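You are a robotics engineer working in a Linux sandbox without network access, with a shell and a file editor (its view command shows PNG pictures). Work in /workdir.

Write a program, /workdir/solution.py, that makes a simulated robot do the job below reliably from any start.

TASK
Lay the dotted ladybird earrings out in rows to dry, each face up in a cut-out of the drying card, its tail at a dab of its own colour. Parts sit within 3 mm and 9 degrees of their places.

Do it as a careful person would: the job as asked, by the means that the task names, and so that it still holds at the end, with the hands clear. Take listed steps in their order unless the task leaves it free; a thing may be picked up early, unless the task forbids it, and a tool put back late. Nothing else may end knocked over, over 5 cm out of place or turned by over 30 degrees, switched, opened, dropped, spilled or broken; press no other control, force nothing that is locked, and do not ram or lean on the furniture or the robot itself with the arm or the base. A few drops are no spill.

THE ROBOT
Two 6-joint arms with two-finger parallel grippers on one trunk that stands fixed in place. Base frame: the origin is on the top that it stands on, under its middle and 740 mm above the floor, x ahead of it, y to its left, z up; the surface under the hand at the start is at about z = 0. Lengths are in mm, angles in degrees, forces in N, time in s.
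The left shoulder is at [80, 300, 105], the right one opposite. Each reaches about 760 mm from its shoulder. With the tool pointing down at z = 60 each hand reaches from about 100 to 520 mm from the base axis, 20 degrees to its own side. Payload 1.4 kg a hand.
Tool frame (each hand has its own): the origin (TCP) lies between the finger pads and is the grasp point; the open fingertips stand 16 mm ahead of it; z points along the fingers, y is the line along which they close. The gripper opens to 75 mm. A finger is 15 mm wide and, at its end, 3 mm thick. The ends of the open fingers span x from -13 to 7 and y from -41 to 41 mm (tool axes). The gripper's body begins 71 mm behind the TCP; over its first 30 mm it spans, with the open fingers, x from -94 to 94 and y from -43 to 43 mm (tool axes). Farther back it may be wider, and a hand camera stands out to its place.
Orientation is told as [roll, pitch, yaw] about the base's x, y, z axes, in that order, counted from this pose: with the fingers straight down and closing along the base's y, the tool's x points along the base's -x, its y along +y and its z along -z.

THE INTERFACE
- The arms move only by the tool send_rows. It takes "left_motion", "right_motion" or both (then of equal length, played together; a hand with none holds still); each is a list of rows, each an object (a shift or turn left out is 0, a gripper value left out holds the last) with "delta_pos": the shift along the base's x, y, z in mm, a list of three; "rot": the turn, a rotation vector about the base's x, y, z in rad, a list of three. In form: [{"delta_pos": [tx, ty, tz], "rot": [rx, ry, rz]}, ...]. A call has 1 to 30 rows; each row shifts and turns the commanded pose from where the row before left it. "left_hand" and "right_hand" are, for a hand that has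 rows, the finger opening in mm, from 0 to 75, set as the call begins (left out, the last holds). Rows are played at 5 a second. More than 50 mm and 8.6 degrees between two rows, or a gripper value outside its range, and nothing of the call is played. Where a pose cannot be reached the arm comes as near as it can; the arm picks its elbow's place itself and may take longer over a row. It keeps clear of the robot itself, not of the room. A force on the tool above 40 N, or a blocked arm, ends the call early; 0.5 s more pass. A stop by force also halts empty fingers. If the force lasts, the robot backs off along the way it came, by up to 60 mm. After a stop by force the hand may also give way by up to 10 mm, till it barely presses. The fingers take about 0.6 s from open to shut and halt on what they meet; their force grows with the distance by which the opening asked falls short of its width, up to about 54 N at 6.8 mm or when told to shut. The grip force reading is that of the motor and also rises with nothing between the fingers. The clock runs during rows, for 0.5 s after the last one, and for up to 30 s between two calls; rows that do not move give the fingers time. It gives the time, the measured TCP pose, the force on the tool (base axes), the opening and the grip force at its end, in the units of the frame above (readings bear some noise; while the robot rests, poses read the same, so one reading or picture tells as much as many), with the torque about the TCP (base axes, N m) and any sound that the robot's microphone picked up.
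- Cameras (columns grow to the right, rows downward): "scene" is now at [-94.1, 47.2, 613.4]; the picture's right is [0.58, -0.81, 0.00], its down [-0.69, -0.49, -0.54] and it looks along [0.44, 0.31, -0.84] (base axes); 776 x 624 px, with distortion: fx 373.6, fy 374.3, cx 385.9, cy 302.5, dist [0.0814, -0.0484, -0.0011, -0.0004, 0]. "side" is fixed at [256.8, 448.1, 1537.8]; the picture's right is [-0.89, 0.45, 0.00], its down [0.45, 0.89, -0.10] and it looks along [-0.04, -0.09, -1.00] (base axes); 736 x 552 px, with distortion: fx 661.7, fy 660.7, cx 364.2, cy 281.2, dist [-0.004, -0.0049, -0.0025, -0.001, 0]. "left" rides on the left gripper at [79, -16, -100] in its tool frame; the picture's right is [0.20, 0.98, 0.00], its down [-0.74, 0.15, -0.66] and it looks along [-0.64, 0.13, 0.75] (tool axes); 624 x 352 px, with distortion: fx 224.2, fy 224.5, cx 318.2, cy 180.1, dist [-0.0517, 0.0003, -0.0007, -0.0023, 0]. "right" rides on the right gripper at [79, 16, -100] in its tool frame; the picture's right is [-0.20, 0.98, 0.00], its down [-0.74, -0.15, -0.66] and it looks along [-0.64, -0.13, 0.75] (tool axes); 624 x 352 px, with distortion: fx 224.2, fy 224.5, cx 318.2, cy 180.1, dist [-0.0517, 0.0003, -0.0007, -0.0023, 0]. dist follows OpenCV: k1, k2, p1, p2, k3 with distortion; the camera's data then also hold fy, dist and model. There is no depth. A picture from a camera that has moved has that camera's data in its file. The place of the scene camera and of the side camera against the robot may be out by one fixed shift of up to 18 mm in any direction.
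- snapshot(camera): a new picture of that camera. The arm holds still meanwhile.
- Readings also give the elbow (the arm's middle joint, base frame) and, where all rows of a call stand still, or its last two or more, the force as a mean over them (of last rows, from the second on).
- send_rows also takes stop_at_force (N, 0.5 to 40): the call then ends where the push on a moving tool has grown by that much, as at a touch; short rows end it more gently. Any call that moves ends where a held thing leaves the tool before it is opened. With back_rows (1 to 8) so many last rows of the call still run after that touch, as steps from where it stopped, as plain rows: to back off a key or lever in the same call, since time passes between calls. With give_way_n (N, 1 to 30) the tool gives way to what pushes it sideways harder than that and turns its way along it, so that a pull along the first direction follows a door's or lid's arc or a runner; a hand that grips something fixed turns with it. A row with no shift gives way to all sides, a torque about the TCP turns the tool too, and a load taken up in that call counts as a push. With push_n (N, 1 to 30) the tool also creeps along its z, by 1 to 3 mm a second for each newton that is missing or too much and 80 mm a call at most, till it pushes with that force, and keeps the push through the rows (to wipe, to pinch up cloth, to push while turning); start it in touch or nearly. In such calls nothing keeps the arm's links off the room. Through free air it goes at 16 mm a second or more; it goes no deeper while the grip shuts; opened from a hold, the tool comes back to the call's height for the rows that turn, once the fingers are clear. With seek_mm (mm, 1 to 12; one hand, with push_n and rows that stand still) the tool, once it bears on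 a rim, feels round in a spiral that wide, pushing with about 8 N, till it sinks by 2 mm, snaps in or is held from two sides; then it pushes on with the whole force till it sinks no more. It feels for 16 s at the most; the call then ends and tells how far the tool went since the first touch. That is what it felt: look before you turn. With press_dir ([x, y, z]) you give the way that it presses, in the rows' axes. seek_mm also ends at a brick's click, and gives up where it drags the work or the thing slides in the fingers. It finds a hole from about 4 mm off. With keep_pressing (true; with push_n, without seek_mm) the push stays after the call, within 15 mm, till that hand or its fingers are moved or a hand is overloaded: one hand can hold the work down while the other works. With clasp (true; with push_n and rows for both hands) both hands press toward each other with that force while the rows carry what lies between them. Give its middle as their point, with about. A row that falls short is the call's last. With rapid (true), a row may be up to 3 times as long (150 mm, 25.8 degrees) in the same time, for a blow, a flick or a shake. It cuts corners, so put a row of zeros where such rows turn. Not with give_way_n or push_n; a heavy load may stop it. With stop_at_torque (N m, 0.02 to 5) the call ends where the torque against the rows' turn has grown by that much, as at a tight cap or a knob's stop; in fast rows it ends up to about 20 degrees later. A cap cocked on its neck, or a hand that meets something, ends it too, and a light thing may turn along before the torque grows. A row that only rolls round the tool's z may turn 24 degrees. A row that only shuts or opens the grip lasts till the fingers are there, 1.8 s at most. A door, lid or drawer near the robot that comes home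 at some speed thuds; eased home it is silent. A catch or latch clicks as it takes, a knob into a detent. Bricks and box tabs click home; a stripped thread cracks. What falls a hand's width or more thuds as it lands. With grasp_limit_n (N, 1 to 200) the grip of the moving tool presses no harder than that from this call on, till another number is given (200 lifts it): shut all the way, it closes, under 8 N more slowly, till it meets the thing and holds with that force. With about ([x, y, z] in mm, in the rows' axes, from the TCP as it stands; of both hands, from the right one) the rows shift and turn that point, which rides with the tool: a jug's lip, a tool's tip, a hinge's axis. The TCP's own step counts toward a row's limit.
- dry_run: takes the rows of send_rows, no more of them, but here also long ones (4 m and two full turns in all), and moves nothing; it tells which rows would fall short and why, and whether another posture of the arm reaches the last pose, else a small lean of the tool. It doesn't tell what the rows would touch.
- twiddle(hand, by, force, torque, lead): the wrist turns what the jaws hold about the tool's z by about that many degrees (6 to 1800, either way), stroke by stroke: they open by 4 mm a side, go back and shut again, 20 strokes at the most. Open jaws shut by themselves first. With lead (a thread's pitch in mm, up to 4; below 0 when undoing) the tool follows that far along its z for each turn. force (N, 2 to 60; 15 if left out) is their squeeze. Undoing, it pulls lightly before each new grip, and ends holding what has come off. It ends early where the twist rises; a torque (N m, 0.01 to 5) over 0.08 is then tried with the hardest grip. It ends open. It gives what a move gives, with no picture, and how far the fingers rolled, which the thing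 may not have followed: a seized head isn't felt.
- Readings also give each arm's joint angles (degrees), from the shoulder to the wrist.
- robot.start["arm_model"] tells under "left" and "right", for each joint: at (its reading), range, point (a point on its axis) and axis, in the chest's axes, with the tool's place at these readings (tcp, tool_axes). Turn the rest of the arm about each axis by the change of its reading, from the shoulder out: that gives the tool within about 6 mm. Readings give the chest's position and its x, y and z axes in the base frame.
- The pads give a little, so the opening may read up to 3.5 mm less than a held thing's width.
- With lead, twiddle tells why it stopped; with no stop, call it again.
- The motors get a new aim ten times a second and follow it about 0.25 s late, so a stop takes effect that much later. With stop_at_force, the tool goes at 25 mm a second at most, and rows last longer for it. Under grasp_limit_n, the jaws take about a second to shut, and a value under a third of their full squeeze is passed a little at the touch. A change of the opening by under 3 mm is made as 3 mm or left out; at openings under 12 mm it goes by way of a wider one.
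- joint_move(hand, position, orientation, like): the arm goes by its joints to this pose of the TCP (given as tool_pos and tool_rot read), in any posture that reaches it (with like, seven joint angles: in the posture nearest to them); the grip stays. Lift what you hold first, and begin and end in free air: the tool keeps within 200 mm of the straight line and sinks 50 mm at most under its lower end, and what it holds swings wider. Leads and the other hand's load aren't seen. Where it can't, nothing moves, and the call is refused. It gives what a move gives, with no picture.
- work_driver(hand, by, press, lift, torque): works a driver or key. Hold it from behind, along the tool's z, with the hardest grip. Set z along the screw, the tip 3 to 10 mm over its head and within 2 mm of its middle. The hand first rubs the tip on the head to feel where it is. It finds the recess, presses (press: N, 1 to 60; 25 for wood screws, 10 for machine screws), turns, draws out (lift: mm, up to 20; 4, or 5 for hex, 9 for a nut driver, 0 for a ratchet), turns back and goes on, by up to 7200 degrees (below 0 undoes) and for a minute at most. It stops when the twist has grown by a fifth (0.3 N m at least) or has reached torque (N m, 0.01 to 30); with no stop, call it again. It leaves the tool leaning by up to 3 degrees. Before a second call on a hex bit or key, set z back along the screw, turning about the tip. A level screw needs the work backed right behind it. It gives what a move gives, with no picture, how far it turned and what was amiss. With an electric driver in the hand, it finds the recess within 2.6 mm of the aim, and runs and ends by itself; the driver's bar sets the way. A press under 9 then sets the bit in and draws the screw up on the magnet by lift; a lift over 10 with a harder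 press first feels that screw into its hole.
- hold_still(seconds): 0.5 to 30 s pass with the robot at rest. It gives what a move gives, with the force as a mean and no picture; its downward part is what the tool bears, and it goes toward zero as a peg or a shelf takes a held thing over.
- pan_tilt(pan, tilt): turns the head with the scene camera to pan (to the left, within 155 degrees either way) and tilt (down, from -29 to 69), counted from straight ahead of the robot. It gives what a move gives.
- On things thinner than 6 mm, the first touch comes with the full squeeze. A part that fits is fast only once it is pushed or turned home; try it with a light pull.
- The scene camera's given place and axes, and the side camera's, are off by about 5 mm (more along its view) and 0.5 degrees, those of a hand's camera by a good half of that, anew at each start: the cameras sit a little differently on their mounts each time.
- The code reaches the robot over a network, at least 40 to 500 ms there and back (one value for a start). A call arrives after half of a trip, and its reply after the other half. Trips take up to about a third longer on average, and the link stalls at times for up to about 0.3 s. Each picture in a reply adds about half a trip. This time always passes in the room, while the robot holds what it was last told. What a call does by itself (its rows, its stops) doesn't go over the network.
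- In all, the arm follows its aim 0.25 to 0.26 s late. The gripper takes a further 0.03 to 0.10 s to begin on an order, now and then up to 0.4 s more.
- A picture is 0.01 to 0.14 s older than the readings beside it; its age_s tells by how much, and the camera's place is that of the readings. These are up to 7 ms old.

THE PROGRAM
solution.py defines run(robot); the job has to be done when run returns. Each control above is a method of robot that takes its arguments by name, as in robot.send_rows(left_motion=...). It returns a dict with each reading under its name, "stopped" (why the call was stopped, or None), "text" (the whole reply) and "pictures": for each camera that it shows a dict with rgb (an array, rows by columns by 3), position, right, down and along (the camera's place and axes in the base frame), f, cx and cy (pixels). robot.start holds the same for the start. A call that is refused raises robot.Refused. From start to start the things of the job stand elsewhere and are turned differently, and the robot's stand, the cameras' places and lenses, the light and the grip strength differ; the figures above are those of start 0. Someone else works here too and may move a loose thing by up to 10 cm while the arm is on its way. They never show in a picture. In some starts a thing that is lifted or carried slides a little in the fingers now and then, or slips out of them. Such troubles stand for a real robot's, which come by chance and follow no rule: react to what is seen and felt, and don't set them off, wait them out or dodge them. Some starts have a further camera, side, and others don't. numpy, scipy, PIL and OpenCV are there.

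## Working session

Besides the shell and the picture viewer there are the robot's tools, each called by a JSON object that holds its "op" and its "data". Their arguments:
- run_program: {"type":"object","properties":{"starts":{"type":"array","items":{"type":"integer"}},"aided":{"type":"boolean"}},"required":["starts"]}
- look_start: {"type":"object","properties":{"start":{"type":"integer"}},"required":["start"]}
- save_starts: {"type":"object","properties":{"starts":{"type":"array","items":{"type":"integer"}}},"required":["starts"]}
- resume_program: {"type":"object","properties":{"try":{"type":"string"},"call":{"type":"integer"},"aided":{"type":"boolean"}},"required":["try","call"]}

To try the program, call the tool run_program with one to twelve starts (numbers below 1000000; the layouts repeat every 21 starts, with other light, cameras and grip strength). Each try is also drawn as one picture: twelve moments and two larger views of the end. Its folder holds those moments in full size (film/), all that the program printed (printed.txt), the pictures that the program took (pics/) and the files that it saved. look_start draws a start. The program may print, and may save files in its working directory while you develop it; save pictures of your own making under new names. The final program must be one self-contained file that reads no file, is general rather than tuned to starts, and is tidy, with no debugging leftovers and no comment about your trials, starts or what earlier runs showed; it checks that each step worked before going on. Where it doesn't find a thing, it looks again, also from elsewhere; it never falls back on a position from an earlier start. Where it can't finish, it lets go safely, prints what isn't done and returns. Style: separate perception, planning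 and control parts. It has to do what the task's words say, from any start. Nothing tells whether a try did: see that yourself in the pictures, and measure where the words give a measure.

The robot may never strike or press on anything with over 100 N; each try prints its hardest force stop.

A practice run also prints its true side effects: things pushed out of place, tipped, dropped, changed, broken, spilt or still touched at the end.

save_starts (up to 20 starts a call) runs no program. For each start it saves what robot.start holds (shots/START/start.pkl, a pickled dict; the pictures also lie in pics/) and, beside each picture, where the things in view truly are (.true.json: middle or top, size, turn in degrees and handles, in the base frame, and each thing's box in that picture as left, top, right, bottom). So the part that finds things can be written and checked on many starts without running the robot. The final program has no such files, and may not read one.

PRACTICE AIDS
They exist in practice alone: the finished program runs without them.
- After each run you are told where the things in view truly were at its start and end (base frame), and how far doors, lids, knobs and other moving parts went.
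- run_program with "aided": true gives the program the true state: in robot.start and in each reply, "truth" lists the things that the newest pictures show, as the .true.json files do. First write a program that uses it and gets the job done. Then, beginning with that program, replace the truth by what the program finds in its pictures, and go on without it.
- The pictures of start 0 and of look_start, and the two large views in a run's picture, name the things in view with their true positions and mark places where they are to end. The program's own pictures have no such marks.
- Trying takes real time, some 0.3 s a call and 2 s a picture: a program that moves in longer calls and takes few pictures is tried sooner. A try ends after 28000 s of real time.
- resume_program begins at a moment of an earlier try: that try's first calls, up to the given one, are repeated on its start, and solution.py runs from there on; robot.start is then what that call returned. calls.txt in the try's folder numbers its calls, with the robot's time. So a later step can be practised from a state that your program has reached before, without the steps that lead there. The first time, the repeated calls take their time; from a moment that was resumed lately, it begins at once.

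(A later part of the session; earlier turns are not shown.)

```bash
cd /workdir; cat src/50_plan.py src/60_control.py
```

```text
# ======================================================================================
# Planning
# ======================================================================================

WIDE_OPEN, OPEN, RELEASE = 75.0, 30.0, 26.0
HOVER, DROP = 36.0, SLOT_DEPTH + 2.0
HOME, UPRIGHT, PARK = rad(np.array([(0, -20, 110, 82, 0, 0), (0, -36, 88, 10, 0, 0), (0, -50, 58, 10, 0, 0)]))
BARRED = 1000.0               # the cost from which a posture may not be used


def grasp_pose(turn, pitch):
    """The tool in an earring's frame, with the lowest part of the fingertips beside the body's middle."""
    turn, pitch = np.broadcast_arrays(turn, pitch)
    axes = axis_turn(2, turn) @ axis_turn(1, pitch) @ TOOL_DOWN
    along = -4.5 * np.clip(pitch / rad(15), -1, 1)
    anchor = TIP + along[..., None] * (1, 0, 0)
    height = (6.2 - np.abs(along)) * np.abs(np.sin(pitch))
    return pose(axes, height[..., None] * (0, 0, 1) - (axes @ anchor[..., None])[..., 0])


def grasp_choices():
    """All grasps across the body, what each costs to pick with, and what more to seat with."""
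    end, skew, pitch = (grid.ravel() for grid in np.meshgrid(
        (0, 180), (0, 13, -13, 26, -26, 39, -39), (0, 10, -10, 20, -20, 29, -29)))
    picking = (skew / 22) ** 2 + (pitch / 20) ** 2 + np.abs(skew * pitch) / 600
    seating = (skew / 16) ** 2 + (np.minimum(pitch, 0) / 13) ** 2 + (np.maximum(pitch, 0) / 30) ** 2
    return grasp_pose(rad(end + skew), rad(pitch)), picking, seating


GRASPS, PICK_COSTS, SEAT_COSTS = grasp_choices()
EARRING_SPHERES = np.array([(-1.5, 0, 0, 10), (2.5, 0, 0, 10), (18, 0, -3, 6), (27, 0, -3, 6)], float)


def nearness(clearance, least, ample, scale):
    """A cost that starts below the ample clearance and bars what is below the least."""
    return (np.maximum(ample - clearance, 0) / scale) ** 2 + BARRED * (clearance < least)


def evenly(kinematics, path):
    """A dense path thinned out to one posture a row, slower toward its ends."""
    tools = kinematics.tool(path)
    steps = pose_step(inverse(tools[:-1]) @ tools[1:])
    rows = np.max([np.linalg.norm(steps[:, :3], axis=1) / 34, np.linalg.norm(steps[:, 3:], axis=1) / rad(6.5),
                   np.abs(np.diff(path, axis=0)).max(1) / rad(6.5)], 0)
    along = np.r_[0, np.cumsum(rows + 1e-6)]
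    inner = np.linspace(0, along[-1], int(along[-1]) + 2)
    stops = np.r_[0.4 * inner[1], inner[1:-1], along[-1] - 0.4 * inner[1], along[-1]]
    return np.stack([np.interp(stops, along, joint) for joint in path.T], -1)


@dataclass
class Transfer:
    """One pick and one put: into a cut-out, or onto the table for a better grasp."""
    arm: object
    grasp: np.ndarray
    cost: float
    slot: int = None
    spot: np.ndarray = None


class Planner:
    """Chooses postures and paths that keep clear of the robot, the room and the work."""

    RELAY_COST, SWITCH_COST = 4.0, 3.0
    VIA_LEAST = np.r_[-np.pi, 130, HOVER + CARD_TOP, rad([135, -35, -110])]
    VIA_MOST = np.r_[np.pi, 470, 220, rad([215, 35, 110])]
    VIA_SPREAD = np.r_[rad(14), 60, 35, rad([14, 12, 35])]

    def __init__(self, scene, arms):
        self.scene, self.arms = scene, arms
        self.rng = np.random.default_rng(0)
        self.failures = []

    def avoid(self, arm, links, cost=12):
        """Note a posture at which something went wrong."""
        self.failures.append((arm, links, cost))

    @staticmethod
    def bulk(arm, joints, opening):
        """Centres and radii of the spheres that fill hand, wrist and forearm, in that order."""
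        _, fore, wrist, tool = arm.kinematics.frames(joints)
        parts = ((tool, hand_spheres(opening, arm.model.mount[:3, 3])), (wrist, WRIST_SPHERES), (fore, FORE_SPHERES))
        return (np.concatenate([apply(frame, spheres[:, :3]) for frame, spheres in parts], -2),
                np.concatenate([spheres[:, 3] for _, spheres in parts]))

    def robot_clearance(self, arm, links, opening):
        """How near the arm comes to itself, the stands, the mast and the other, parked arm."""
        centres, radii = self.bulk(arm, links, opening)
        upper, fore, _, _ = arm.kinematics.frames(links)
        shoulder, elbow = upper[:, None, :3, 3], fore[:, None, :3, 3]
        hand = centres[:, :1 - len(FORE_SPHERES) - len(WRIST_SPHERES)]
        own = np.minimum(to_segment(hand, shoulder, elbow) - UPPER_RADIUS,
                         np.linalg.norm(hand - shoulder, axis=-1) - SHOULDER_RADIUS) - radii[:hand.shape[1]]
        other = next(each for each in self.arms if each is not arm).kinematics
        gaps = [to_segment(centres, a, b) - radius for a, b, radius in [MAST, *arm_capsules(other, PARK)[:4]]]
        gaps += [to_box(centres - each.kinematics.base * (1, 1, 0), PLATE_HALF) for each in self.arms]
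        gaps.append(to_box(centres - MAST_FOOT[0], MAST_FOOT[1]) - MAST_FOOT[2])
        return np.minimum(own.min(-1), (np.min(gaps, 0) - radii).min(-1))

    def work_clearance(self, centres, radii, spare):
        """How near the hand comes to the card, the earrings but the spare one, and the table."""
        bottoms = centres[..., 2] - radii
        clearance = bottoms[:, FINGERTIP_SPHERES:].min(-1) - 4
        poses, spheres = np.nonzero(bottoms < 26)
        points = centres[poses, spheres]
        gaps = to_box(apply(inverse(self.scene.card), points) + (0, 0, 20), np.r_[CARD_HALF, 20])
        gaps[(spheres < FINGERTIP_SPHERES) & (gaps > -2.5 + radii[spheres]) & (points[:, 2] > CARD_TOP)] = np.inf
        lumps = apply(self.scene.others(spare), EARRING_SPHERES[:, :3])
        for lump, radius in zip(np.moveaxis(lumps, 1, 0), EARRING_SPHERES[:, 3]):
            gaps = np.minimum(gaps, cdist(points, lump).min(-1, initial=np.inf) - radius)
        np.minimum.at(clearance, poses, gaps - radii[spheres])
        return clearance

    def risk(self, arm, links, opening=OPEN, spare=None):
        """A cost for how near these postures come to the joints' ends and to obstacles."""
        slack = arm.kinematics.slack(links)
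        risks, usable = np.full(slack.shape, np.inf), slack > rad(1.5)
        links = links[usable]
        centres, radii = self.bulk(arm, arm.model.true_joints(links), opening)
        centres = apply(arm.model.stand, centres)
        doubt = 0.0 if arm.calibrated else 25.0
        room = self.scene.room
        risks[usable] = (nearness(np.degrees(slack[usable]), 4, 10, 3)
                         + nearness(self.robot_clearance(arm, links, opening), -2, 22, 6)
                         + nearness((room.wall_clearance(centres) - radii).min(-1) - doubt, 2, 35, 7)
                         + nearness((room.clearance(centres) - radii).min(-1) - doubt, -25, 30, 9)
                         + nearness(self.work_clearance(centres, radii, spare), -np.inf, 5, 1.5))
        for failed_arm, failed, cost in self.failures:
            if failed_arm is arm:
                risks[usable] += cost * np.exp(-((links - failed) ** 2).sum(-1) / rad(14) ** 2)
        return risks

    def grasp_risk(self, arm, tools, spare):
        """The risk of coming down to these tool poses from above."""
        links = arm.model.solve(np.array([tools, raised(tools, HOVER)]))
        reach = np.linalg.norm(tools[..., :2, 3] - arm.kinematics.base[:2], axis=-1)
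        return self.risk(arm, links, OPEN, spare).max(0) + (reach / 400) ** 4

    def switch_cost(self, arm):
        return self.SWITCH_COST * (arm.parked + (not arm.calibrated))

    def transfer(self, earring):
        """The best next transfer that takes this earring toward a cut-out of its colour, or None."""
        slots = self.scene.open_slots(earring.colour)
        seats = raised(self.scene.card @ SEATS[slots], DROP)[:, None] @ GRASPS
        picks = [self.grasp_risk(arm, earring.place @ GRASPS, earring) + PICK_COSTS + self.switch_cost(arm)
                 for arm in self.arms]
        puts = [self.grasp_risk(arm, seats, earring) + SEAT_COSTS for arm in self.arms]
        options = []
        if earring.place[2, 3] == 0:
            for arm, pick, put in zip(self.arms, picks, puts):
                slot, grasp = np.unravel_index(np.argmin(pick + put), put.shape)
                options.append(Transfer(arm, GRASPS[grasp], (pick + put)[slot, grasp], slot=slots[slot]))
        relay_cost = self.RELAY_COST * (1 + earring.handled)
        if all(option.cost > np.min(picks) + np.min(puts) + relay_cost for option in options):
            options += self.relays(earring, picks, [put.min(0) + PICK_COSTS for put in puts], relay_cost)
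        return min((option for option in options if option.cost < BARRED), key=lambda o: o.cost, default=None)

    def relays(self, earring, picks, puts, relay_cost):
        """For each arm, the best way to lay the earring where it can be taken for its cut-out."""
        spots = self.free_spots(earring, 40)
        carry = (apart(spots, earring.place) + apart(spots, self.scene.card)) / 400

        def costs(arm, grasp_costs):
            best = np.argsort(grasp_costs)[:4]
            best = best[grasp_costs[best] < BARRED]
            table = np.full((len(spots), len(GRASPS)), np.inf)
            table[:, best] = self.grasp_risk(arm, spots[:, None] @ GRASPS[best], earring) + grasp_costs[best]
            return table

        onward = [costs(arm, put).min(1) for arm, put in zip(self.arms, puts)]
        options = []
        for arm, pick in zip(self.arms, picks):
            rest = np.min([cost + self.SWITCH_COST * (other is not arm) for other, cost in zip(self.arms, onward)], 0)
            total = costs(arm, pick) + (rest + carry + relay_cost)[:, None]
            if total.size:
                spot, grasp = np.unravel_index(total.argmin(), total.shape)
                options.append(Transfer(arm, GRASPS[grasp], total[spot, grasp], spot=spots[spot]))
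        return options

    def free_spots(self, earring, count):
        """Poses on roomy parts of the table, spread out from near the earring, in all turns."""
        points = np.mgrid[120:500:20, -700:700:20, 0:1].reshape(3, -1).T.astype(float)
        room = np.min([self.scene.from_card(points), self.scene.room.clearance(points) - 15,
                       self.scene.room.wall_clearance(points) - 40,
                       cdist(points, self.scene.others(earring)[:, :3, 3]).min(1, initial=np.inf) - 15]
                      + [to_box(points - arm.kinematics.base * (1, 1, 0), PLATE_HALF) for arm in self.arms], 0)
        points = points[room > min(50, np.percentile(room, 97))]
        ends = np.array([earring.place[:3, 3], self.scene.card[:3, 3]])
        chosen = []
        for point in points[np.argsort(cdist(points, ends) @ (1.0, 0.7))]:
            if len(chosen) < count and all(np.linalg.norm(point - other) > 50 for other in chosen):
                chosen.append(point)
        x, y, _ = np.array(chosen).T[..., None]
        return flat_pose(x, y, rad(np.arange(0, 360, 24))).reshape(-1, 4, 4)

    def resting_spot(self, arm, earring, held):
        """The best place nearby to put a held earring down."""
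        spots = self.free_spots(earring, 25)
        costs = self.grasp_risk(arm, spots @ inverse(held), earring) + apart(spots, arm.tool) / 100
        return spots[costs.argmin()]

    def view(self, arm, place, heights):
        """The cost, the tool pose and the risk of this arm's best view of a place from one of these heights."""
        turn, pitch, height = (grid.ravel() for grid in np.meshgrid(
            rad(np.arange(0, 360, 20)), rad([-30, -15, 0, 15, 30]), heights))
        tools = flat_pose(*place[:2], 0.0, place[2] + height) @ grasp_pose(turn, pitch)
        links = arm.model.solve(tools)
        risks = self.risk(arm, links)
        costs = (risks + ((pitch - rad(8)) / rad(22)) ** 2 + np.abs(height - heights[0]) / 25
                 + 0.5 * np.nan_to_num(np.abs(links - (HOME if arm.parked else arm.links)).max(1))
                 + np.linalg.norm(place[:2] - arm.kinematics.base[:2]) / 100 + self.switch_cost(arm))
        return costs.min(), tools[costs.argmin()], risks[costs.argmin()]

    def viewer(self, place, heights):
        return min(self.arms, key=lambda arm: self.view(arm, place, heights)[0])

    def urgency(self, earring):
        """A rank for which earring to go on with: those already looked at, then the near ones."""
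        reach = min(np.linalg.norm(earring.place[:2, 3] - arm.kinematics.base[:2]) + 100 * self.switch_cost(arm)
                    for arm in self.arms)
        return earring.handled > 3, not earring.checked, self.scene.from_card(earring.place[:3, 3])[0] > 340, reach

    def lookouts(self):
        """Places to search with a hand's camera: first what the scene camera can't see, then the rest."""
        top, room = self.scene.room.top, self.scene.room
        points = top.points[::12, ::12].reshape(-1, 3) * (1, 1, 0)
        reach = cdist(points, [arm.kinematics.base * (1, 1, 0) for arm in self.arms]).min(1)
        from_card = self.scene.from_card(points)
        usable = room.is_table(points) & (reach > 70) & (reach < 500) & (from_card < 340)
        usable &= room.clearance(points + (0, 0, 100)) > 50
        order = np.argsort(from_card + 1000 * ~self.scene.unseen[top.cells(points)])
        places = []
        for point in points[order[usable[order]]]:
            if all(np.linalg.norm(point - other) > 130 for other in places):
                places.append(point)
        return places

    def tightest(self, arm, path, opening):
        """The index of the posture on a path that comes nearest to the robot itself."""
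        return self.robot_clearance(arm, path, opening).argmin()

    def card_views(self, arm, count):
        """Safe tool poses, as unlike as can be, from which the hand's camera sees the card well."""
        size, card = 3000, self.scene.card
        turns = axis_turn(2, self.rng.uniform(-np.pi, np.pi, size))
        leans = step_pose(np.c_[np.zeros((size, 3)), self.rng.uniform(-1, 1, (size, 2)) * rad(22), np.zeros(size)])
        places = card[:3, 3] + np.c_[self.rng.normal(0, 110, (size, 2)), self.rng.uniform(70, 125, size)]
        tools = pose(turns, places) @ leans @ pose(TOOL_DOWN)
        links = arm.model.solve(tools)
        edges = apply(inverse(tools @ arm.model.mount) @ card, EDGE_POINTS[::8])
        shown = (np.abs(edges[..., :2]) < edges[..., 2:] * (1.3, 0.72)).all(-1)
        sight = (shown * np.minimum(220 / np.linalg.norm(edges, axis=-1), 1) ** 2).mean(1)
        costs = self.risk(arm, links, WIDE_OPEN) + 12 * np.maximum(0.6 - sight, 0)
        pool = np.argsort(costs)[:max(4 * count, int((costs < 1).sum()))]
        pool = pool[costs[pool] < BARRED]
        chosen = list(pool[:1])
        while 0 < len(chosen) < count:
            chosen.append(pool[cdist(links[pool], links[chosen]).min(1).argmax()])
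        return tools[sorted(chosen, key=lambda index: links[index, 5])]

    def route(self, arm, goal, opening):
        """Link angles, one a row, along a clear way to the goal links; None if none is found."""
        kinematics = arm.kinematics
        ends = np.array([arm.links, goal])
        first, last = kinematics.stance(ends)
        end_risks = self.risk(arm, ends, opening)
        if not end_risks[1] < BARRED:
            return None
        allowed = np.interp(np.arange(1, 31), (0, 8, 22, 30), (min(end_risks[0], 2 * BARRED), 0, 0, end_risks[1]))
        allowed[:4] = min(end_risks[0], 2 * BARRED)

        def paths_by(vias, count):
            corners = np.concatenate([np.tile(first, (len(vias), 1, 1)), vias, np.tile(last, (len(vias), 1, 1))], 1)
            stances = np.linspace(corners[:, :-1], corners[:, 1:], count + 1, axis=2)[:, :, 1:]
            return kinematics.posture(stances.reshape(len(vias), -1, 6))

        def judge(vias):
            paths = paths_by(vias, 10)
            risks = self.risk(arm, paths, opening)
            excess = np.maximum(risks - allowed, 0).max(1)
            length = np.nan_to_num(np.linalg.norm(np.diff(paths, axis=1) * (2, 2, 2, 1, 1, 0.7), axis=-1)).sum(1)
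            height = (arm.held is not None) * vias[..., 2].max(1) / 20
            return excess, excess + 2 * np.minimum(risks, BARRED).mean(1) + length + height

        best = np.linspace(first, last, 4)[1:3].clip(self.VIA_LEAST, self.VIA_MOST)
        (excess,), (cost,) = judge(best[None])
        spread = self.VIA_SPREAD
        for _ in range(7):
            if excess < 1:
                break
            noise = 0.7 * (self.rng.normal(size=(70, 2, 6)) + self.rng.normal(size=(70, 1, 6)))
            vias = (best + spread * noise).clip(self.VIA_LEAST, self.VIA_MOST)
            excesses, costs = judge(vias)
            if costs.min() < cost:
                best, excess, cost = vias[costs.argmin()], excesses[costs.argmin()], costs.min()
            if cost < BARRED:
                spread = 0.7 * spread
        if not excess < 25:
            return None
        return evenly(kinematics, np.vstack([arm.links, paths_by(best[None], 40)[0]]))


# ======================================================================================
# Control
# ======================================================================================

class Setback(Exception):
    """A step didn't work out."""


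class Unreachable(Setback):
    """A move was left out, as the arm can't make it."""


class Halted(Setback):
    """A move ended early."""


class Arm:
    """Moves one arm to true poses, making up for the friction in its joints.

    A joint follows its command only once that is ahead by more than its lag; with the command
    midway between the two lags it rests without creeping.
    """

    LAG = rad(np.array([[-0.68, -1.6, -1.05, -0.78, -0.8, -0.62], [0.68, 1.05, 1.05, 0.78, 0.8, 0.62]]))
    PULSE_GAIN = np.array([0.85, 0.9, 0.95, 0.42, 0.48, 0.48])
    PULSE_SCATTER = rad(np.array([0.12, 0.2, 0.2, 0.1, 0.06, 0.09]))
    ROW_SHIFT, ROW_TURN, CALL_ROWS = 45.0, rad(8), 30

    def __init__(self, robot, hand):
        self.robot, self.hand = robot, hand
        self.model = ArmModel(robot.start, hand)
        self.kinematics = self.model.kinematics
        self.lag = self.LAG.copy()
        self.parked = self.calibrated = False
        self.held = None                      # the pose, in the tool frame, of the earring in the fingers
        self.note(robot.start)
        self.command = self.read

    def note(self, reply):
        self.read = self.kinematics.joints(read_tool(reply, self.hand))
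        self.opening = reply[self.hand + "_opening"]

    @property
    def links(self):
        return self.model.links(self.read, self.command)

    @property
    def tool(self):
        return self.model.tool(self.links)

    def look(self):
        """A picture from the hand's camera, with its true pose."""
        picture = Picture(self.robot.snapshot(camera=self.hand)["pictures"][self.hand])
        self.read = self.kinematics.joints(picture.read_pose @ inverse(self.model.read_mount))
        picture.pose = self.tool @ self.model.mount
        picture.hidden = hand_cover(self.model.mount, self.opening)
        return picture

    def rows(self, commands):
        """The rows that lead from the last command through these."""
        tools = self.kinematics.tool(np.vstack([self.command, commands]))
        return [{"delta_pos": (b - a)[:3, 3].tolist(), "rot": pose_step(b @ inverse(a))[3:].tolist()}
                for a, b in zip(tools, tools[1:])]

    def subdivided(self, commands):
        """These joint commands, within the joints' ranges and with more between those too far apart for a row."""
        steps, last = [], self.command
        for command in np.clip(commands, self.kinematics.low + rad(0.5), self.kinematics.high - rad(0.5)):
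            ends = self.kinematics.tool(np.array([last, command]))
            step = pose_step(inverse(ends[0]) @ ends[1])
            count = int(max(np.linalg.norm(step[:3]) / self.ROW_SHIFT, np.linalg.norm(step[3:]) / self.ROW_TURN)) + 1
            steps += list(np.linspace(last, command, count + 1)[1:])
            last = command
        return np.array(steps)

    def rehearse(self, commands):
        chosen = np.unique(np.linspace(0, len(commands) - 1, self.CALL_ROWS).round().astype(int))
        if "would fall short" in self.robot.dry_run(**{self.hand + "_motion": self.rows(commands[chosen])})["text"]:
            raise Unreachable("the arm would fall short")

    def play(self, commands, opening=None, rehearse=False):
        """Send the rows for these joint commands, after a dry run if asked."""
        if not np.isfinite(commands).all():
            raise Unreachable("the pose is out of reach")
        fingers = {} if opening is None else {self.hand + "_hand": float(opening)}
        commands = self.subdivided(commands)
        if rehearse:
            self.rehearse(commands)
        for part in np.split(commands, range(self.CALL_ROWS, len(commands), self.CALL_ROWS)):
            reply = self.robot.send_rows(**{self.hand + "_motion": self.rows(part)}, **fingers)
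            self.command = part[-1]
            self.note(reply)
            if reply["stopped"] or "out of reach" in reply["text"]:
                self.command = self.read
                raise Halted(reply["stopped"] or "the arm fell short")

    def follow(self, path, opening=None, rehearse=False):
        """Go through these link angles, one a row, and come to rest at the last."""
        start, middle = self.links, self.lag.mean(0)
        steps = np.diff(np.vstack([start, path]), axis=0)
        ways = np.where(np.abs(steps) > rad(0.01), np.sign(steps), 0)
        commands = path + middle + ways * (self.lag[1] - middle)
        self.play([*commands, *[commands[-1]] * 3, path[-1] + middle], opening, rehearse)
        self.learn(ways[-1], self.links - path[-1], 0.25)

    def glide(self, links, opening=None):
        """Turn all joints evenly to these link angles."""
        self.follow(evenly(self.kinematics, np.linspace(self.links, links, 40)), opening)

    def slide(self, tool, step=12.0, rehearse=False):
        """Go along a straight line to a true tool pose."""
        start = self.tool
        way = pose_step(inverse(start) @ tool)
        count = int(max(np.linalg.norm(way[:3]) / step, np.linalg.norm(way[3:]) / rad(0.4 * step))) + 1
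        self.follow(self.model.solve(start @ step_pose(np.arange(1, count + 1)[:, None] / count * way)),
                    rehearse=rehearse)

    def swing(self, joints):
        """Go by the joints to a posture that lies in the arm's own plane, straight ahead."""
        tool = self.kinematics.tool(joints)
        turn = Rotation.from_matrix(tool[:3, :3] @ TOOL_DOWN).as_euler("xyz", degrees=True)
        shoulder, elbow, pitch = np.degrees(joints[1:4]).tolist()
        self.robot.joint_move(hand=self.hand, position=tool[:3, 3].tolist(), orientation=turn.tolist(),
                              like=[0.0, shoulder, 0.0, elbow, pitch, 90.0, 0.0])
        self.command = self.read = joints

    def park(self):
        """From HOME, raise the arm out of the scene camera's view of the table."""
        self.glide(UPRIGHT)
        self.swing(PARK)
        self.parked = True

    def unpark(self):
        self.swing(UPRIGHT)
        self.parked = False
        self.glide(HOME)

    def pulse(self, step):
        """Move the links by a small step, with one row beyond their lags."""
        start, middle = self.links, self.lag.mean(0)
        lag, half = self.lag[1] - middle, np.abs(step) / self.PULSE_GAIN / 2
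        height = np.sign(step) * (lag + half + np.sqrt(half * (half + 2 * lag)))
        self.play([start + middle + height] + [start + middle + step] * 2)
        self.learn(np.sign(step), (self.links - start - step) / self.PULSE_GAIN, 0.2)

    def learn(self, ways, overshoot, rate):
        """Adjust the lags of the joints that moved by how far they overshot."""
        for side, way in enumerate((-1, 1)):
            lag = self.lag[side] - rate * (ways == way) * np.clip(overshoot, -rad(0.8), rad(0.8))
            self.lag[side] = np.clip(lag, self.LAG[side] - rad(0.5), self.LAG[side] + rad(0.5))

    def miss(self, links, grip, goal):
        """The shift and turn, in the goal's axes, by which the frame grip of the tool misses its goal."""
        return pose_step(inverse(goal) @ self.model.tool(links) @ grip)

    def fine_step(self, grip, goal, tolerance):
        """The step of those joints that promise to bring the miss down farthest."""
        trials = self.links + np.vstack([np.zeros(6), 1e-4 * np.eye(6)])
        misses = self.miss(trials, grip, goal) / tolerance
        effects = (misses[1:] - misses[0]).T / 1e-4
        scatter = ((effects * self.PULSE_SCATTER) ** 2).sum(0)
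        best = (np.inf, None)
        for code in range(1, 64):
            used = (code >> np.arange(6)) & 1 > 0
            step = np.zeros(6)
            step[used] = np.linalg.lstsq(effects[:, used], -misses[0], rcond=None)[0]
            cost = ((misses[0] + effects @ step) ** 2).sum() + scatter[used].sum()
            best = min(best, (cost, step), key=lambda entry: entry[0])
        return best[1] * min(1.0, rad(2.5) / max(np.abs(best[1]).max(), 1e-9))

    def settle(self, aim, tolerance, tries):
        """Pulse a frame of the tool to its goal, both as aim gives them; returns the last miss in
        units of the tolerance, which is eased for the later tries."""
        for attempt in range(tries + 1):
            grip, goal = aim()
            miss = np.abs(self.miss(self.links, grip, goal) / tolerance).max()
            if miss <= max(1.0, 0.5 + attempt / tries) or attempt == tries:
                return miss
            self.pulse(self.fine_step(grip, goal, tolerance))

    def touch_down(self, tool, press=4.0, tries=4):
        """Sink straight to a true tool pose and on, until the fingertips rest on something."""
        lag = self.lag.copy()
        for _ in range(tries):
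            tool = raised(tool, -press)
            self.slide(tool, 6.0)
            self.lag = lag.copy()
            if self.tool[2, 3] - tool[2, 3] > 0.6 * press:
                self.play([self.links + lag.mean(0)] * 2)
                return
        raise Setback("nothing to rest the fingers on")

    def set_fingers(self, opening):
        self.play([self.command] * 3, opening)
```

```bash
cd /workdir; cat src/70_job.py; cat dev/trace.py; cat dev/build.sh dev/t.sh
```

```text
# ======================================================================================
# The job
# ======================================================================================

class Job:
    """Takes the earrings to the card colour by colour, checking each step."""

    HEAD_POSES = ((50, 58), (0, 60), (-50, 58))
    VIEW_HEIGHTS = ((45.0, 80.0, 130.0), (120.0, 80.0, 170.0))
    PICK_TOLERANCE = np.r_[1.5, 1.5, 2.5, rad([2, 2, 2.5])]
    SEAT_TOLERANCE = np.r_[0.4, 0.4, 1.1, rad([2.5, 2.5, 1.0])]
    MOST_TURNS, MOST_HANDLINGS = 150, 10

    def __init__(self, robot):
        self.robot = robot
        self.arms = [Arm(robot, hand) for hand in ("left", "right")]
        self.scene = Scene()
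        self.planner = Planner(self.scene, self.arms)
        self.turns = 0

    # ---- looking -----------------------------------------------------------------------

    def scene_picture(self, data):
        picture = Picture(data)
        picture.pose = self.scene.head.camera(picture.read_pose)
        capsules = [MAST] + [capsule for arm in self.arms for capsule in arm_capsules(arm.kinematics, arm.links)]
        picture.hidden = robot_cover(picture.pose, capsules, [arm.kinematics.base for arm in self.arms])
        self.scene.balance(picture, "scene")
        return picture

    def look_round(self):
        """Scene pictures of the whole table, from which the card's place is brought up to date."""
        for shift in (0, 20, -20):
            pictures = []
            for pan, tilt in self.HEAD_POSES:
                self.robot.pan_tilt(pan=pan + shift, tilt=tilt)
                pictures.append(self.scene_picture(self.robot.snapshot(camera="scene")["pictures"]["scene"]))
            if self.scene.find_card(pictures):
                return pictures
        raise Setback("the card isn't to be seen")

    def survey(self, extra=()):
        for arm in self.arms:
            self.park(arm)
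        self.scene.survey(self.look_round(), extra)

    def look(self, arm):
        picture = arm.look()
        self.scene.balance(picture, arm.hand)
        return picture

    def look_at(self, place, heights, most_risk=BARRED):
        """Bring a hand's camera over a place; returns its picture."""
        arm = self.planner.viewer(place, heights)
        if not self.planner.view(arm, place, heights)[2] < most_risk:
            raise Unreachable("there is no safe view of that place")
        self.use(arm)
        self.go(arm, self.planner.view(arm, place, heights)[1], OPEN)
        return self.look(arm)

    def inspect(self, earring):
        """See how an earring lies, and strike it off the list if it is seated or isn't there."""
        for heights in self.VIEW_HEIGHTS:
            picture = self.look_at(earring.place[:3, 3], heights)
            slot = self.scene.slot_under(earring)
            if slot is not None and self.scene.is_seated(picture, self.card_in(picture), slot):
                self.scene.loose.remove(earring)
                self.scene.filled[slot] = True
                return
            if self.scene.find_earring(picture, earring):
                return
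        self.scene.loose.remove(earring)
        self.scene.false_spots.append(earring.place)
        self.scene.scan(picture, earring.place[:3, 3])

    def card_in(self, picture, held=None):
        """The card's pose in a hand's picture, where it has to be near its last place."""
        before, card = self.scene.card, self.scene.track_card(picture, held)
        if card is None or not same_place(before, card):
            raise Setback("the card has been moved")
        return card

    # ---- moving ------------------------------------------------------------------------

    def reach(self, arm, links, opening):
        """Go along a clear way to these link angles."""
        for _ in range(3):
            path = self.planner.route(arm, links, opening)
            if path is not None:
                try:
                    return arm.follow(path, opening if arm.held is None else None, rehearse=True)
                except Unreachable:
                    self.planner.avoid(arm, path[self.planner.tightest(arm, path, opening)])
        self.planner.avoid(arm, links)
        raise Unreachable("no clear way was found")

    def go(self, arm, tool, opening=OPEN):
        self.reach(arm, arm.model.solve(tool), opening)

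    def rise(self, arm):
        """Lift the fingertips clear of the work."""
        height = apply(arm.tool, TIP[None])[0, 2]
        if height < HOVER - 3:
            arm.slide(raised(arm.tool, HOVER + CARD_TOP / 2 - height))

    def park(self, arm):
        for tries_left in (2, 1, 0):
            try:
                if not arm.parked:
                    self.rise(arm)
                    self.reach(arm, HOME, OPEN)
                    arm.park()
            except Setback:
                self.planner.avoid(arm, arm.links)
                if not tries_left:
                    raise

    def use(self, arm):
        """Make this the working arm, with the other one out of its way."""
        if arm.parked and not all(each.parked for each in self.arms):
            self.survey()
        for _ in range(3):
            if not arm.calibrated:
                self.calibrate(arm)
        if not arm.calibrated:
            raise Setback(f"the {arm.hand} hand's place can't be told from the card")
        if arm.parked:
            arm.unpark()

    def calibrate(self, arm):
        """Learn where a hand truly is from views of the card, which has to lie still meanwhile."""
        card, views, pictures = self.scene.card, [], []
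        arm.model.adopt(ArmModel.USUAL)
        if arm.parked:
            arm.unpark()
        for tool in self.planner.card_views(arm, 11):
            try:
                self.go(arm, tool, WIDE_OPEN)
            except Unreachable:
                continue
            pictures.append(self.look(arm))
            seen = self.scene.sight_card(pictures[-1], search=len(views) < 3)
            if seen is not None:
                views.append((arm.read, arm.command, seen))
                arm.model.calibrate(views, card)
        steady = len(views) >= 6
        if steady:
            fingertips = find_fingertips(pictures, arm.model.mount, arm.opening)
            steady = np.sort(arm.model.calibrate(views, card, fingertips))[-2] < 3
        self.survey()
        arm.calibrated = steady and same_place(card, self.scene.card)

    # ---- handling ----------------------------------------------------------------------

    def pick(self, arm, earring, grasp):
        """Take the earring with this grasp; returns False if it doesn't lie as planned for."""
        planned = earring.place
        self.go(arm, raised(planned @ grasp, HOVER))
        found = self.scene.find_earring(self.look(arm), earring)
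        if not found or not same_place(planned, earring.place, 10, rad(8)):
            return False
        earring.handled += 1
        earring.checked = False
        place = earring.place
        arm.slide(raised(place @ grasp, 4), rehearse=True)
        for _ in range(2):
            arm.settle(lambda: (inverse(grasp), raised(place, 4)), self.PICK_TOLERANCE, 6)
            arm.touch_down(place @ grasp)
            place = raised(place, arm.miss(arm.links, inverse(grasp), place)[2])
            picture = self.look(arm)
            fit = fit_lying(picture, place, earring.colour, 5, rad([-8, -4, 0, 4, 8]))
            if fit is None:
                raise Setback("the earring isn't between the fingers")
            place = picture.pose @ fit.seen
            if np.all(np.abs(arm.miss(arm.links, inverse(grasp), place)[:2]) < 3):
                break
            arm.slide(raised(arm.tool, 4))
        else:
            raise Setback("the fingers don't come to the earring's middle")
        held = inverse(arm.tool) @ place
        held[1, 3] = 0.0
        arm.set_fingers(0.0)
        arm.held = held
        self.rise_with(arm, earring)
        return True

    def rise_with(self, arm, earring):
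        if not 12 < arm.opening < 22:
            raise Setback("the fingers didn't close on the earring")
        arm.slide(raised(arm.tool, HOVER))
        held = fit_held(self.look(arm), arm.model.mount, arm.held, earring.colour)
        if held is None:
            raise Setback("the earring isn't in the fingers")
        arm.held = held

    def seat(self, arm, earring, slot):
        """Line the held earring up over its cut-out, let it drop in and check how it lies."""
        def aim():
            picture = self.look(arm)
            held = fit_held(picture, arm.model.mount, arm.held, earring.colour)
            if held is None or not same_place(inverse(arm.held) @ held, np.eye(4), 1.2, rad(5)):
                raise Setback("the earring has slid in the fingers")
            return arm.held, raised(self.card_in(picture, arm.tool @ arm.held) @ SEATS[slot], DROP)

        self.go(arm, raised(self.scene.card @ SEATS[slot] @ inverse(arm.held), DROP + 22))
        arm.slide(raised(aim()[1] @ inverse(arm.held), 1.5), 8.0, rehearse=True)
        if arm.settle(aim, self.SEAT_TOLERANCE, 14) > 2:
            self.scene.reopen(slot)
            raise Setback("the earring doesn't come to its cut-out")
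        self.let_go(arm, earring)
        picture = self.look(arm)
        if self.scene.is_seated(picture, self.card_in(picture), slot):
            self.scene.loose.remove(earring)
            self.scene.filled[slot] = True

    def put_down(self, arm, earring, spot):
        tool = spot @ inverse(arm.held)
        self.go(arm, raised(tool, HOVER))
        arm.slide(raised(tool, 4), rehearse=True)
        arm.touch_down(tool)
        self.let_go(arm, earring)

    def let_go(self, arm, earring):
        earring.place, earring.checked = self.scene.resting(arm.tool @ arm.held), False
        arm.held = None
        arm.set_fingers(RELEASE)
        arm.slide(raised(arm.tool, HOVER))

    def handle(self, earring):
        """Take one step with this earring: look at it, or move it toward its cut-out."""
        if not earring.checked:
            return self.inspect(earring)
        transfer = self.planner.transfer(earring)
        if transfer is None:
            earring.handled = self.MOST_HANDLINGS
        elif transfer.arm.parked:
            self.use(transfer.arm)
        elif self.pick(transfer.arm, earring, transfer.grasp):
            if transfer.slot is None:
                self.put_down(transfer.arm, earring, transfer.spot)
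            else:
                self.seat(transfer.arm, earring, transfer.slot)

    def empty_hand(self, arm, earring):
        """Put down what a hand holds, on a free part of the table if that can be reached."""
        for _ in range(3):
            if arm.held is None or arm.opening < 12:
                break
            with suppress(Setback):
                self.rise(arm)
                self.reach(arm, HOME, OPEN)
                self.look_round()
            try:
                self.put_down(arm, earring, self.planner.resting_spot(arm, earring, arm.held))
            except Setback:
                self.planner.avoid(arm, arm.links)
        if arm.held is not None:
            self.let_go(arm, earring)

    def attempt(self, step, *arguments, earring=None):
        """Take a step; after a setback, empty the hand and look at the scene anew."""
        self.turns += 1
        try:
            step(*arguments)
        except Setback as setback:
            if earring is not None:
                earring.handled += 1
            for arm in self.arms:
                if not arm.parked:
                    self.planner.avoid(arm, arm.links, 12 if isinstance(setback, Halted) else 2)
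                    self.empty_hand(arm, earring)
            self.survey()

    # ---- the whole ---------------------------------------------------------------------

    def candidates(self, colour):
        return [earring for earring in self.scene.loose
                if earring.colour == colour and earring.handled < self.MOST_HANDLINGS]

    def search(self, colour):
        """Look for a missing earring with the scene camera, then with the hands."""
        self.survey()
        for place in self.planner.lookouts():
            if self.candidates(colour):
                return
            try:
                self.scene.scan(self.look_at(place, self.VIEW_HEIGHTS[1], 14), place)
            except Unreachable:
                continue

    def lay_out(self, colour):
        """Fill the cut-outs of one colour."""
        searches = 0
        while self.scene.open_slots(colour).size and self.turns < self.MOST_TURNS:
            earring = min(self.candidates(colour), key=self.planner.urgency, default=None)
            seen = sum(each.checked and each.colour == colour for each in self.scene.loose)
            if earring is not None:
                self.attempt(self.handle, earring, earring=earring)
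            elif searches < 2 and seen < self.scene.open_slots(colour).size:
                searches += 1
                self.attempt(self.search, colour)
            else:
                return

    def check_slots(self, due):
        """Look at the first of these filled cut-outs and its neighbours, and strike them off."""
        near = [slot for slot in due if apart(SEATS[slot], SEATS[due[0]]) < 50]
        picture = self.look_at((self.scene.card @ SEATS[near])[:, :3, 3].mean(0), self.VIEW_HEIGHTS[0])
        card = self.card_in(picture)
        for slot in near:
            due.remove(slot)
            if not self.scene.is_seated(picture, card, slot):
                self.scene.reopen(slot)

    def check_card(self):
        """Look once more at every filled cut-out."""
        due = list(np.flatnonzero(self.scene.filled))
        for _ in range(len(due) + 2):
            if due:
                self.attempt(self.check_slots, due)

    def work(self):
        first = self.scene_picture(self.robot.start["pictures"]["scene"])
        for arm in self.arms:
            arm.glide(np.r_[arm.links[0], HOME[1:]], OPEN)
            arm.glide(HOME)
            arm.park()
        self.survey([first])
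        self.attempt(self.use, min(self.arms, key=lambda arm: apart(pose(place=arm.kinematics.base), self.scene.card)))
        for _ in range(3):
            for earring in self.scene.loose:
                earring.handled = min(earring.handled, self.MOST_HANDLINGS - 4)
            for colour in range(len(COLOURS)):
                self.lay_out(colour)
            self.check_card()
            if self.scene.filled.all():
                break
        for arm in self.arms:
            self.park(arm)

    def report(self):
        missing = [COLOURS[dab] if dab >= 0 else "unknown" for dab in self.scene.dabs[~self.scene.filled]]
        if missing:
            print("Not done: no earring was seated at these dabs:", ", ".join(missing))
        else:
            print("All earrings lie in their cut-outs.")


def run(robot):
    job = Job(robot)
    try:
        job.work()
    except (Setback, robot.Refused) as trouble:
        print("Stopped early:", trouble)
    job.report()


# ---- development only ----
import pickle, time, traceback
np.set_printoptions(suppress=True, linewidth=190, precision=2)
LOG, TR, T0, ST = [], open("trace.txt", "w"), time.time(), dict(call=0, pic=0, t=0, depth=0, truth=None, job=None)
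KK = np.array([1, 1, 1, 57.3, 57.3, 57.3])
def tr(*a):
    print("%4d p%3d %5.0fs" % (ST["call"], ST["pic"], ST["t"]), " " * ST["depth"], *a, file=TR, flush=True)
def fp(m): return "(%.0f %.0f %.0f %.0f°)" % (*m[:3, 3], np.degrees(yaw_of(m)))
def show(x):
    if isinstance(x, Arm): return x.hand
    if isinstance(x, Earring): return "%s%s%s h%d" % (COLOURS[x.colour], fp(x.place), "c" * x.checked, x.handled)
    if isinstance(x, EarringFit): return "fit p%.2f s%.2f c%d" % (x.pattern, x.score, x.colour)
    if isinstance(x, Transfer):
        i = np.abs(GRASPS - x.grasp).sum((1, 2)).argmin()
        return "T[%s g(%d,%d,%d) cost %.1f slot %s spot %s]" % (x.arm.hand, (0, 180)[i // 7 % 2], (0, 13, -13, 26, -26, 39, -39)[i // 14], (0, 10, -10, 20, -20, 29, -29)[i % 7], x.cost, x.slot, x.spot is not None and fp(x.spot))
    if isinstance(x, np.ndarray) and x.shape == (4, 4): return fp(x)
    if isinstance(x, Picture): return "pic"
    if isinstance(x, float): return "%.2f" % x
    if isinstance(x, Exception): return repr(x)
    if isinstance(x, (list, tuple)) and len(x) < 6: return "[" + ",".join(show(y) for y in x) + "]"
    return str(x)[:60] if not callable(x) else "fn"
def wrap(owner, name, before=True, after=False):
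    f = getattr(owner, name) if owner else globals()[name]
    def g(*a, **k):
        args = a[1:] if owner else a
        if before: tr(name, *map(show, args))
        ST["depth"] += 1; t = time.process_time()
        try: r = f(*a, **k)
        except Exception as e:
            tr("!", name, repr(e)); raise
        finally: ST["depth"] -= 1
        if after: tr(name, "->", show(r), "%.1fs" % (time.process_time() - t))
        return r
    if owner: setattr(owner, name, g)
    else: globals()[name] = g
for n in "survey inspect pick seat put_down empty_hand search check_card calibrate lay_out look_round".split(): wrap(Job, n)
wrap(Planner, "transfer", False, True); wrap(Scene, "is_seated", False, True)
_fe = Scene.find_earring
def fe(self, p, e):
    t = time.process_time(); r = _fe(self, p, e); tr("find_earring ->", r, show(e), "%.1fs" % (time.process_time() - t)); return r
Scene.find_earring = fe
_settle = Arm.settle
def settle(self, aim, tol, tries):
    ms = []
    def aim2():
        grip, goal = aim(); ms.append(self.miss(self.links, grip, goal)); return grip, goal
    try: return _settle(self, aim2, tol, tries)
    finally:
        LOG.append(("settle", ST["call"], ms))
        if ms: tr("settle", len(ms) - 1, ms[0] * KK, ms[-1] * KK)
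Arm.settle = settle
_held = fit_held
def fit_held(p, mount, held, colour):
    r = _held(p, mount, held, colour); d = None if r is None else pose_step(inverse(held) @ r) * KK
    LOG.append(("held", ST["pic"], held, r))
    if d is None or abs(d[:2]).max() > .6 or abs(d[5]) > 2: tr("held change", d)
    return r
_cal = ArmModel.calibrate
def cal(self, views, card, tips=None):
    r = _cal(self, views, card, tips)
    if tips is not None: tr("cal", r, (self.numbers - self.USUAL) / self.SPREAD); LOG.append(("cal", ST["pic"], views, card, tips, self.numbers))
    return r
ArmModel.calibrate = cal
_sv = Scene.survey
def sv(self, pics, extra):
    _sv(self, pics, extra); tr("card", fp(self.card), "dabs", "".join("rygw?"[d] for d in self.dabs), "walls", np.array(self.room.walls), "loose", len(self.loose), " ".join("%s%.0f,%.0f" % ("rygw"[e.colour], *e.place[:2, 3]) for e in self.loose))
Scene.survey = sv
_bal = Scene.balance
def bal(self, p, cam):
    _bal(self, p, cam); job = ST["job"]
    LOG.append(("pic", ST["pic"], dict(call=ST["call"], cam=cam, pose=p.pose, read_pose=p.read_pose, neutral=p.neutral, focal=p.focal, centre=p.centre, dist=p.dist, card=self.card, filled=self.filled.copy(), votes=self.votes.copy(), head=self.head.numbers,
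        loose=[(e.place, e.colour, e.checked, e.handled) for e in self.loose], truth=ST["truth"],
        arms=[dict(read=a.read, command=a.command, numbers=a.model.numbers, held=a.held, opening=a.opening, parked=a.parked, calibrated=a.calibrated) for a in job.arms])))
Scene.balance = bal
_init = Job.__init__
def init(self, robot): ST["job"] = self; _init(self, robot)
Job.__init__ = init
CAP = 1200
class Proxy:
    def __init__(self, robot): self.robot, self.start, self.Refused = robot, robot.start, robot.Refused; ST["truth"] = robot.start.get("truth")
    def __getattr__(self, name):
        def call(**k):
            if ST["call"] > CAP: raise KeyboardInterrupt("cap")
            r = getattr(self.robot, name)(**k); ST["call"] += 1; ST["t"] = r.get("t", ST["t"])
            if r.get("pictures"): ST["pic"] += 1; ST["truth"] = r.get("truth")
            if r.get("stopped") or "out of reach" in r["text"] or "fall short" in r["text"]: tr("REPLY", name, r["text"] if name == "dry_run" else (r.get("stopped"), [l for l in r["text"].split("\n") if "force" in l or "reach" in l]))
            if name == "send_rows": LOG.append(("move", ST["call"], {a: b for a, b in r.items() if a not in ("text", "truth", "pictures")}, [a.command for a in ST["job"].arms]))
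            if "sound" in r["text"] or "heard" in r["text"]: tr("SOUND", [l for l in r["text"].split("\n") if "sound" in l or "heard" in l])
            return r
        return call
_run = run
def run(robot):
    LOG.append(("start", robot.start))
    try: _run(Proxy(robot))
    except BaseException: tr(traceback.format_exc()); print(traceback.format_exc()[-400:] if ST["call"] <= CAP else "CAP")
    finally:
        pickle.dump(LOG, open("log.pkl", "wb")); t = open("trace.txt").read()
        print("calls", ST["call"], "pics", ST["pic"], "real %.0f s" % (time.time() - T0), "cpu %.0f" % time.process_time(), {k: t.count(" " + k + " ") for k in ("pick", "seat", "put_down", "empty_hand", "search", "calibrate")})
#!/bin/bash
# usage: build.sh [extra files]  -> solution.py
cd /workdir; cat src/[0-8]*.py "$@" > solution.py; python3 -m py_compile solution.py && wc -l solution.py
#!/bin/bash
# t.sh RUN [width]: condensed trace
cut -c1-${2:-200} /workdir/runs/$1/trace.txt | grep -v "settle\|find_earring -> True\|survey\|is_seated -> True\|held change" | awk '/ card \(/{s=substr($0,index($0,"card"),12);if(s==l)next;l=s} /look_round$/{next} {sub(/^ *[0-9]+ /,"");sub(/ *[0-9]+s /," ");print}' | grep -v " seat \(left\|right\)\|pick \(left\|right\)"
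```

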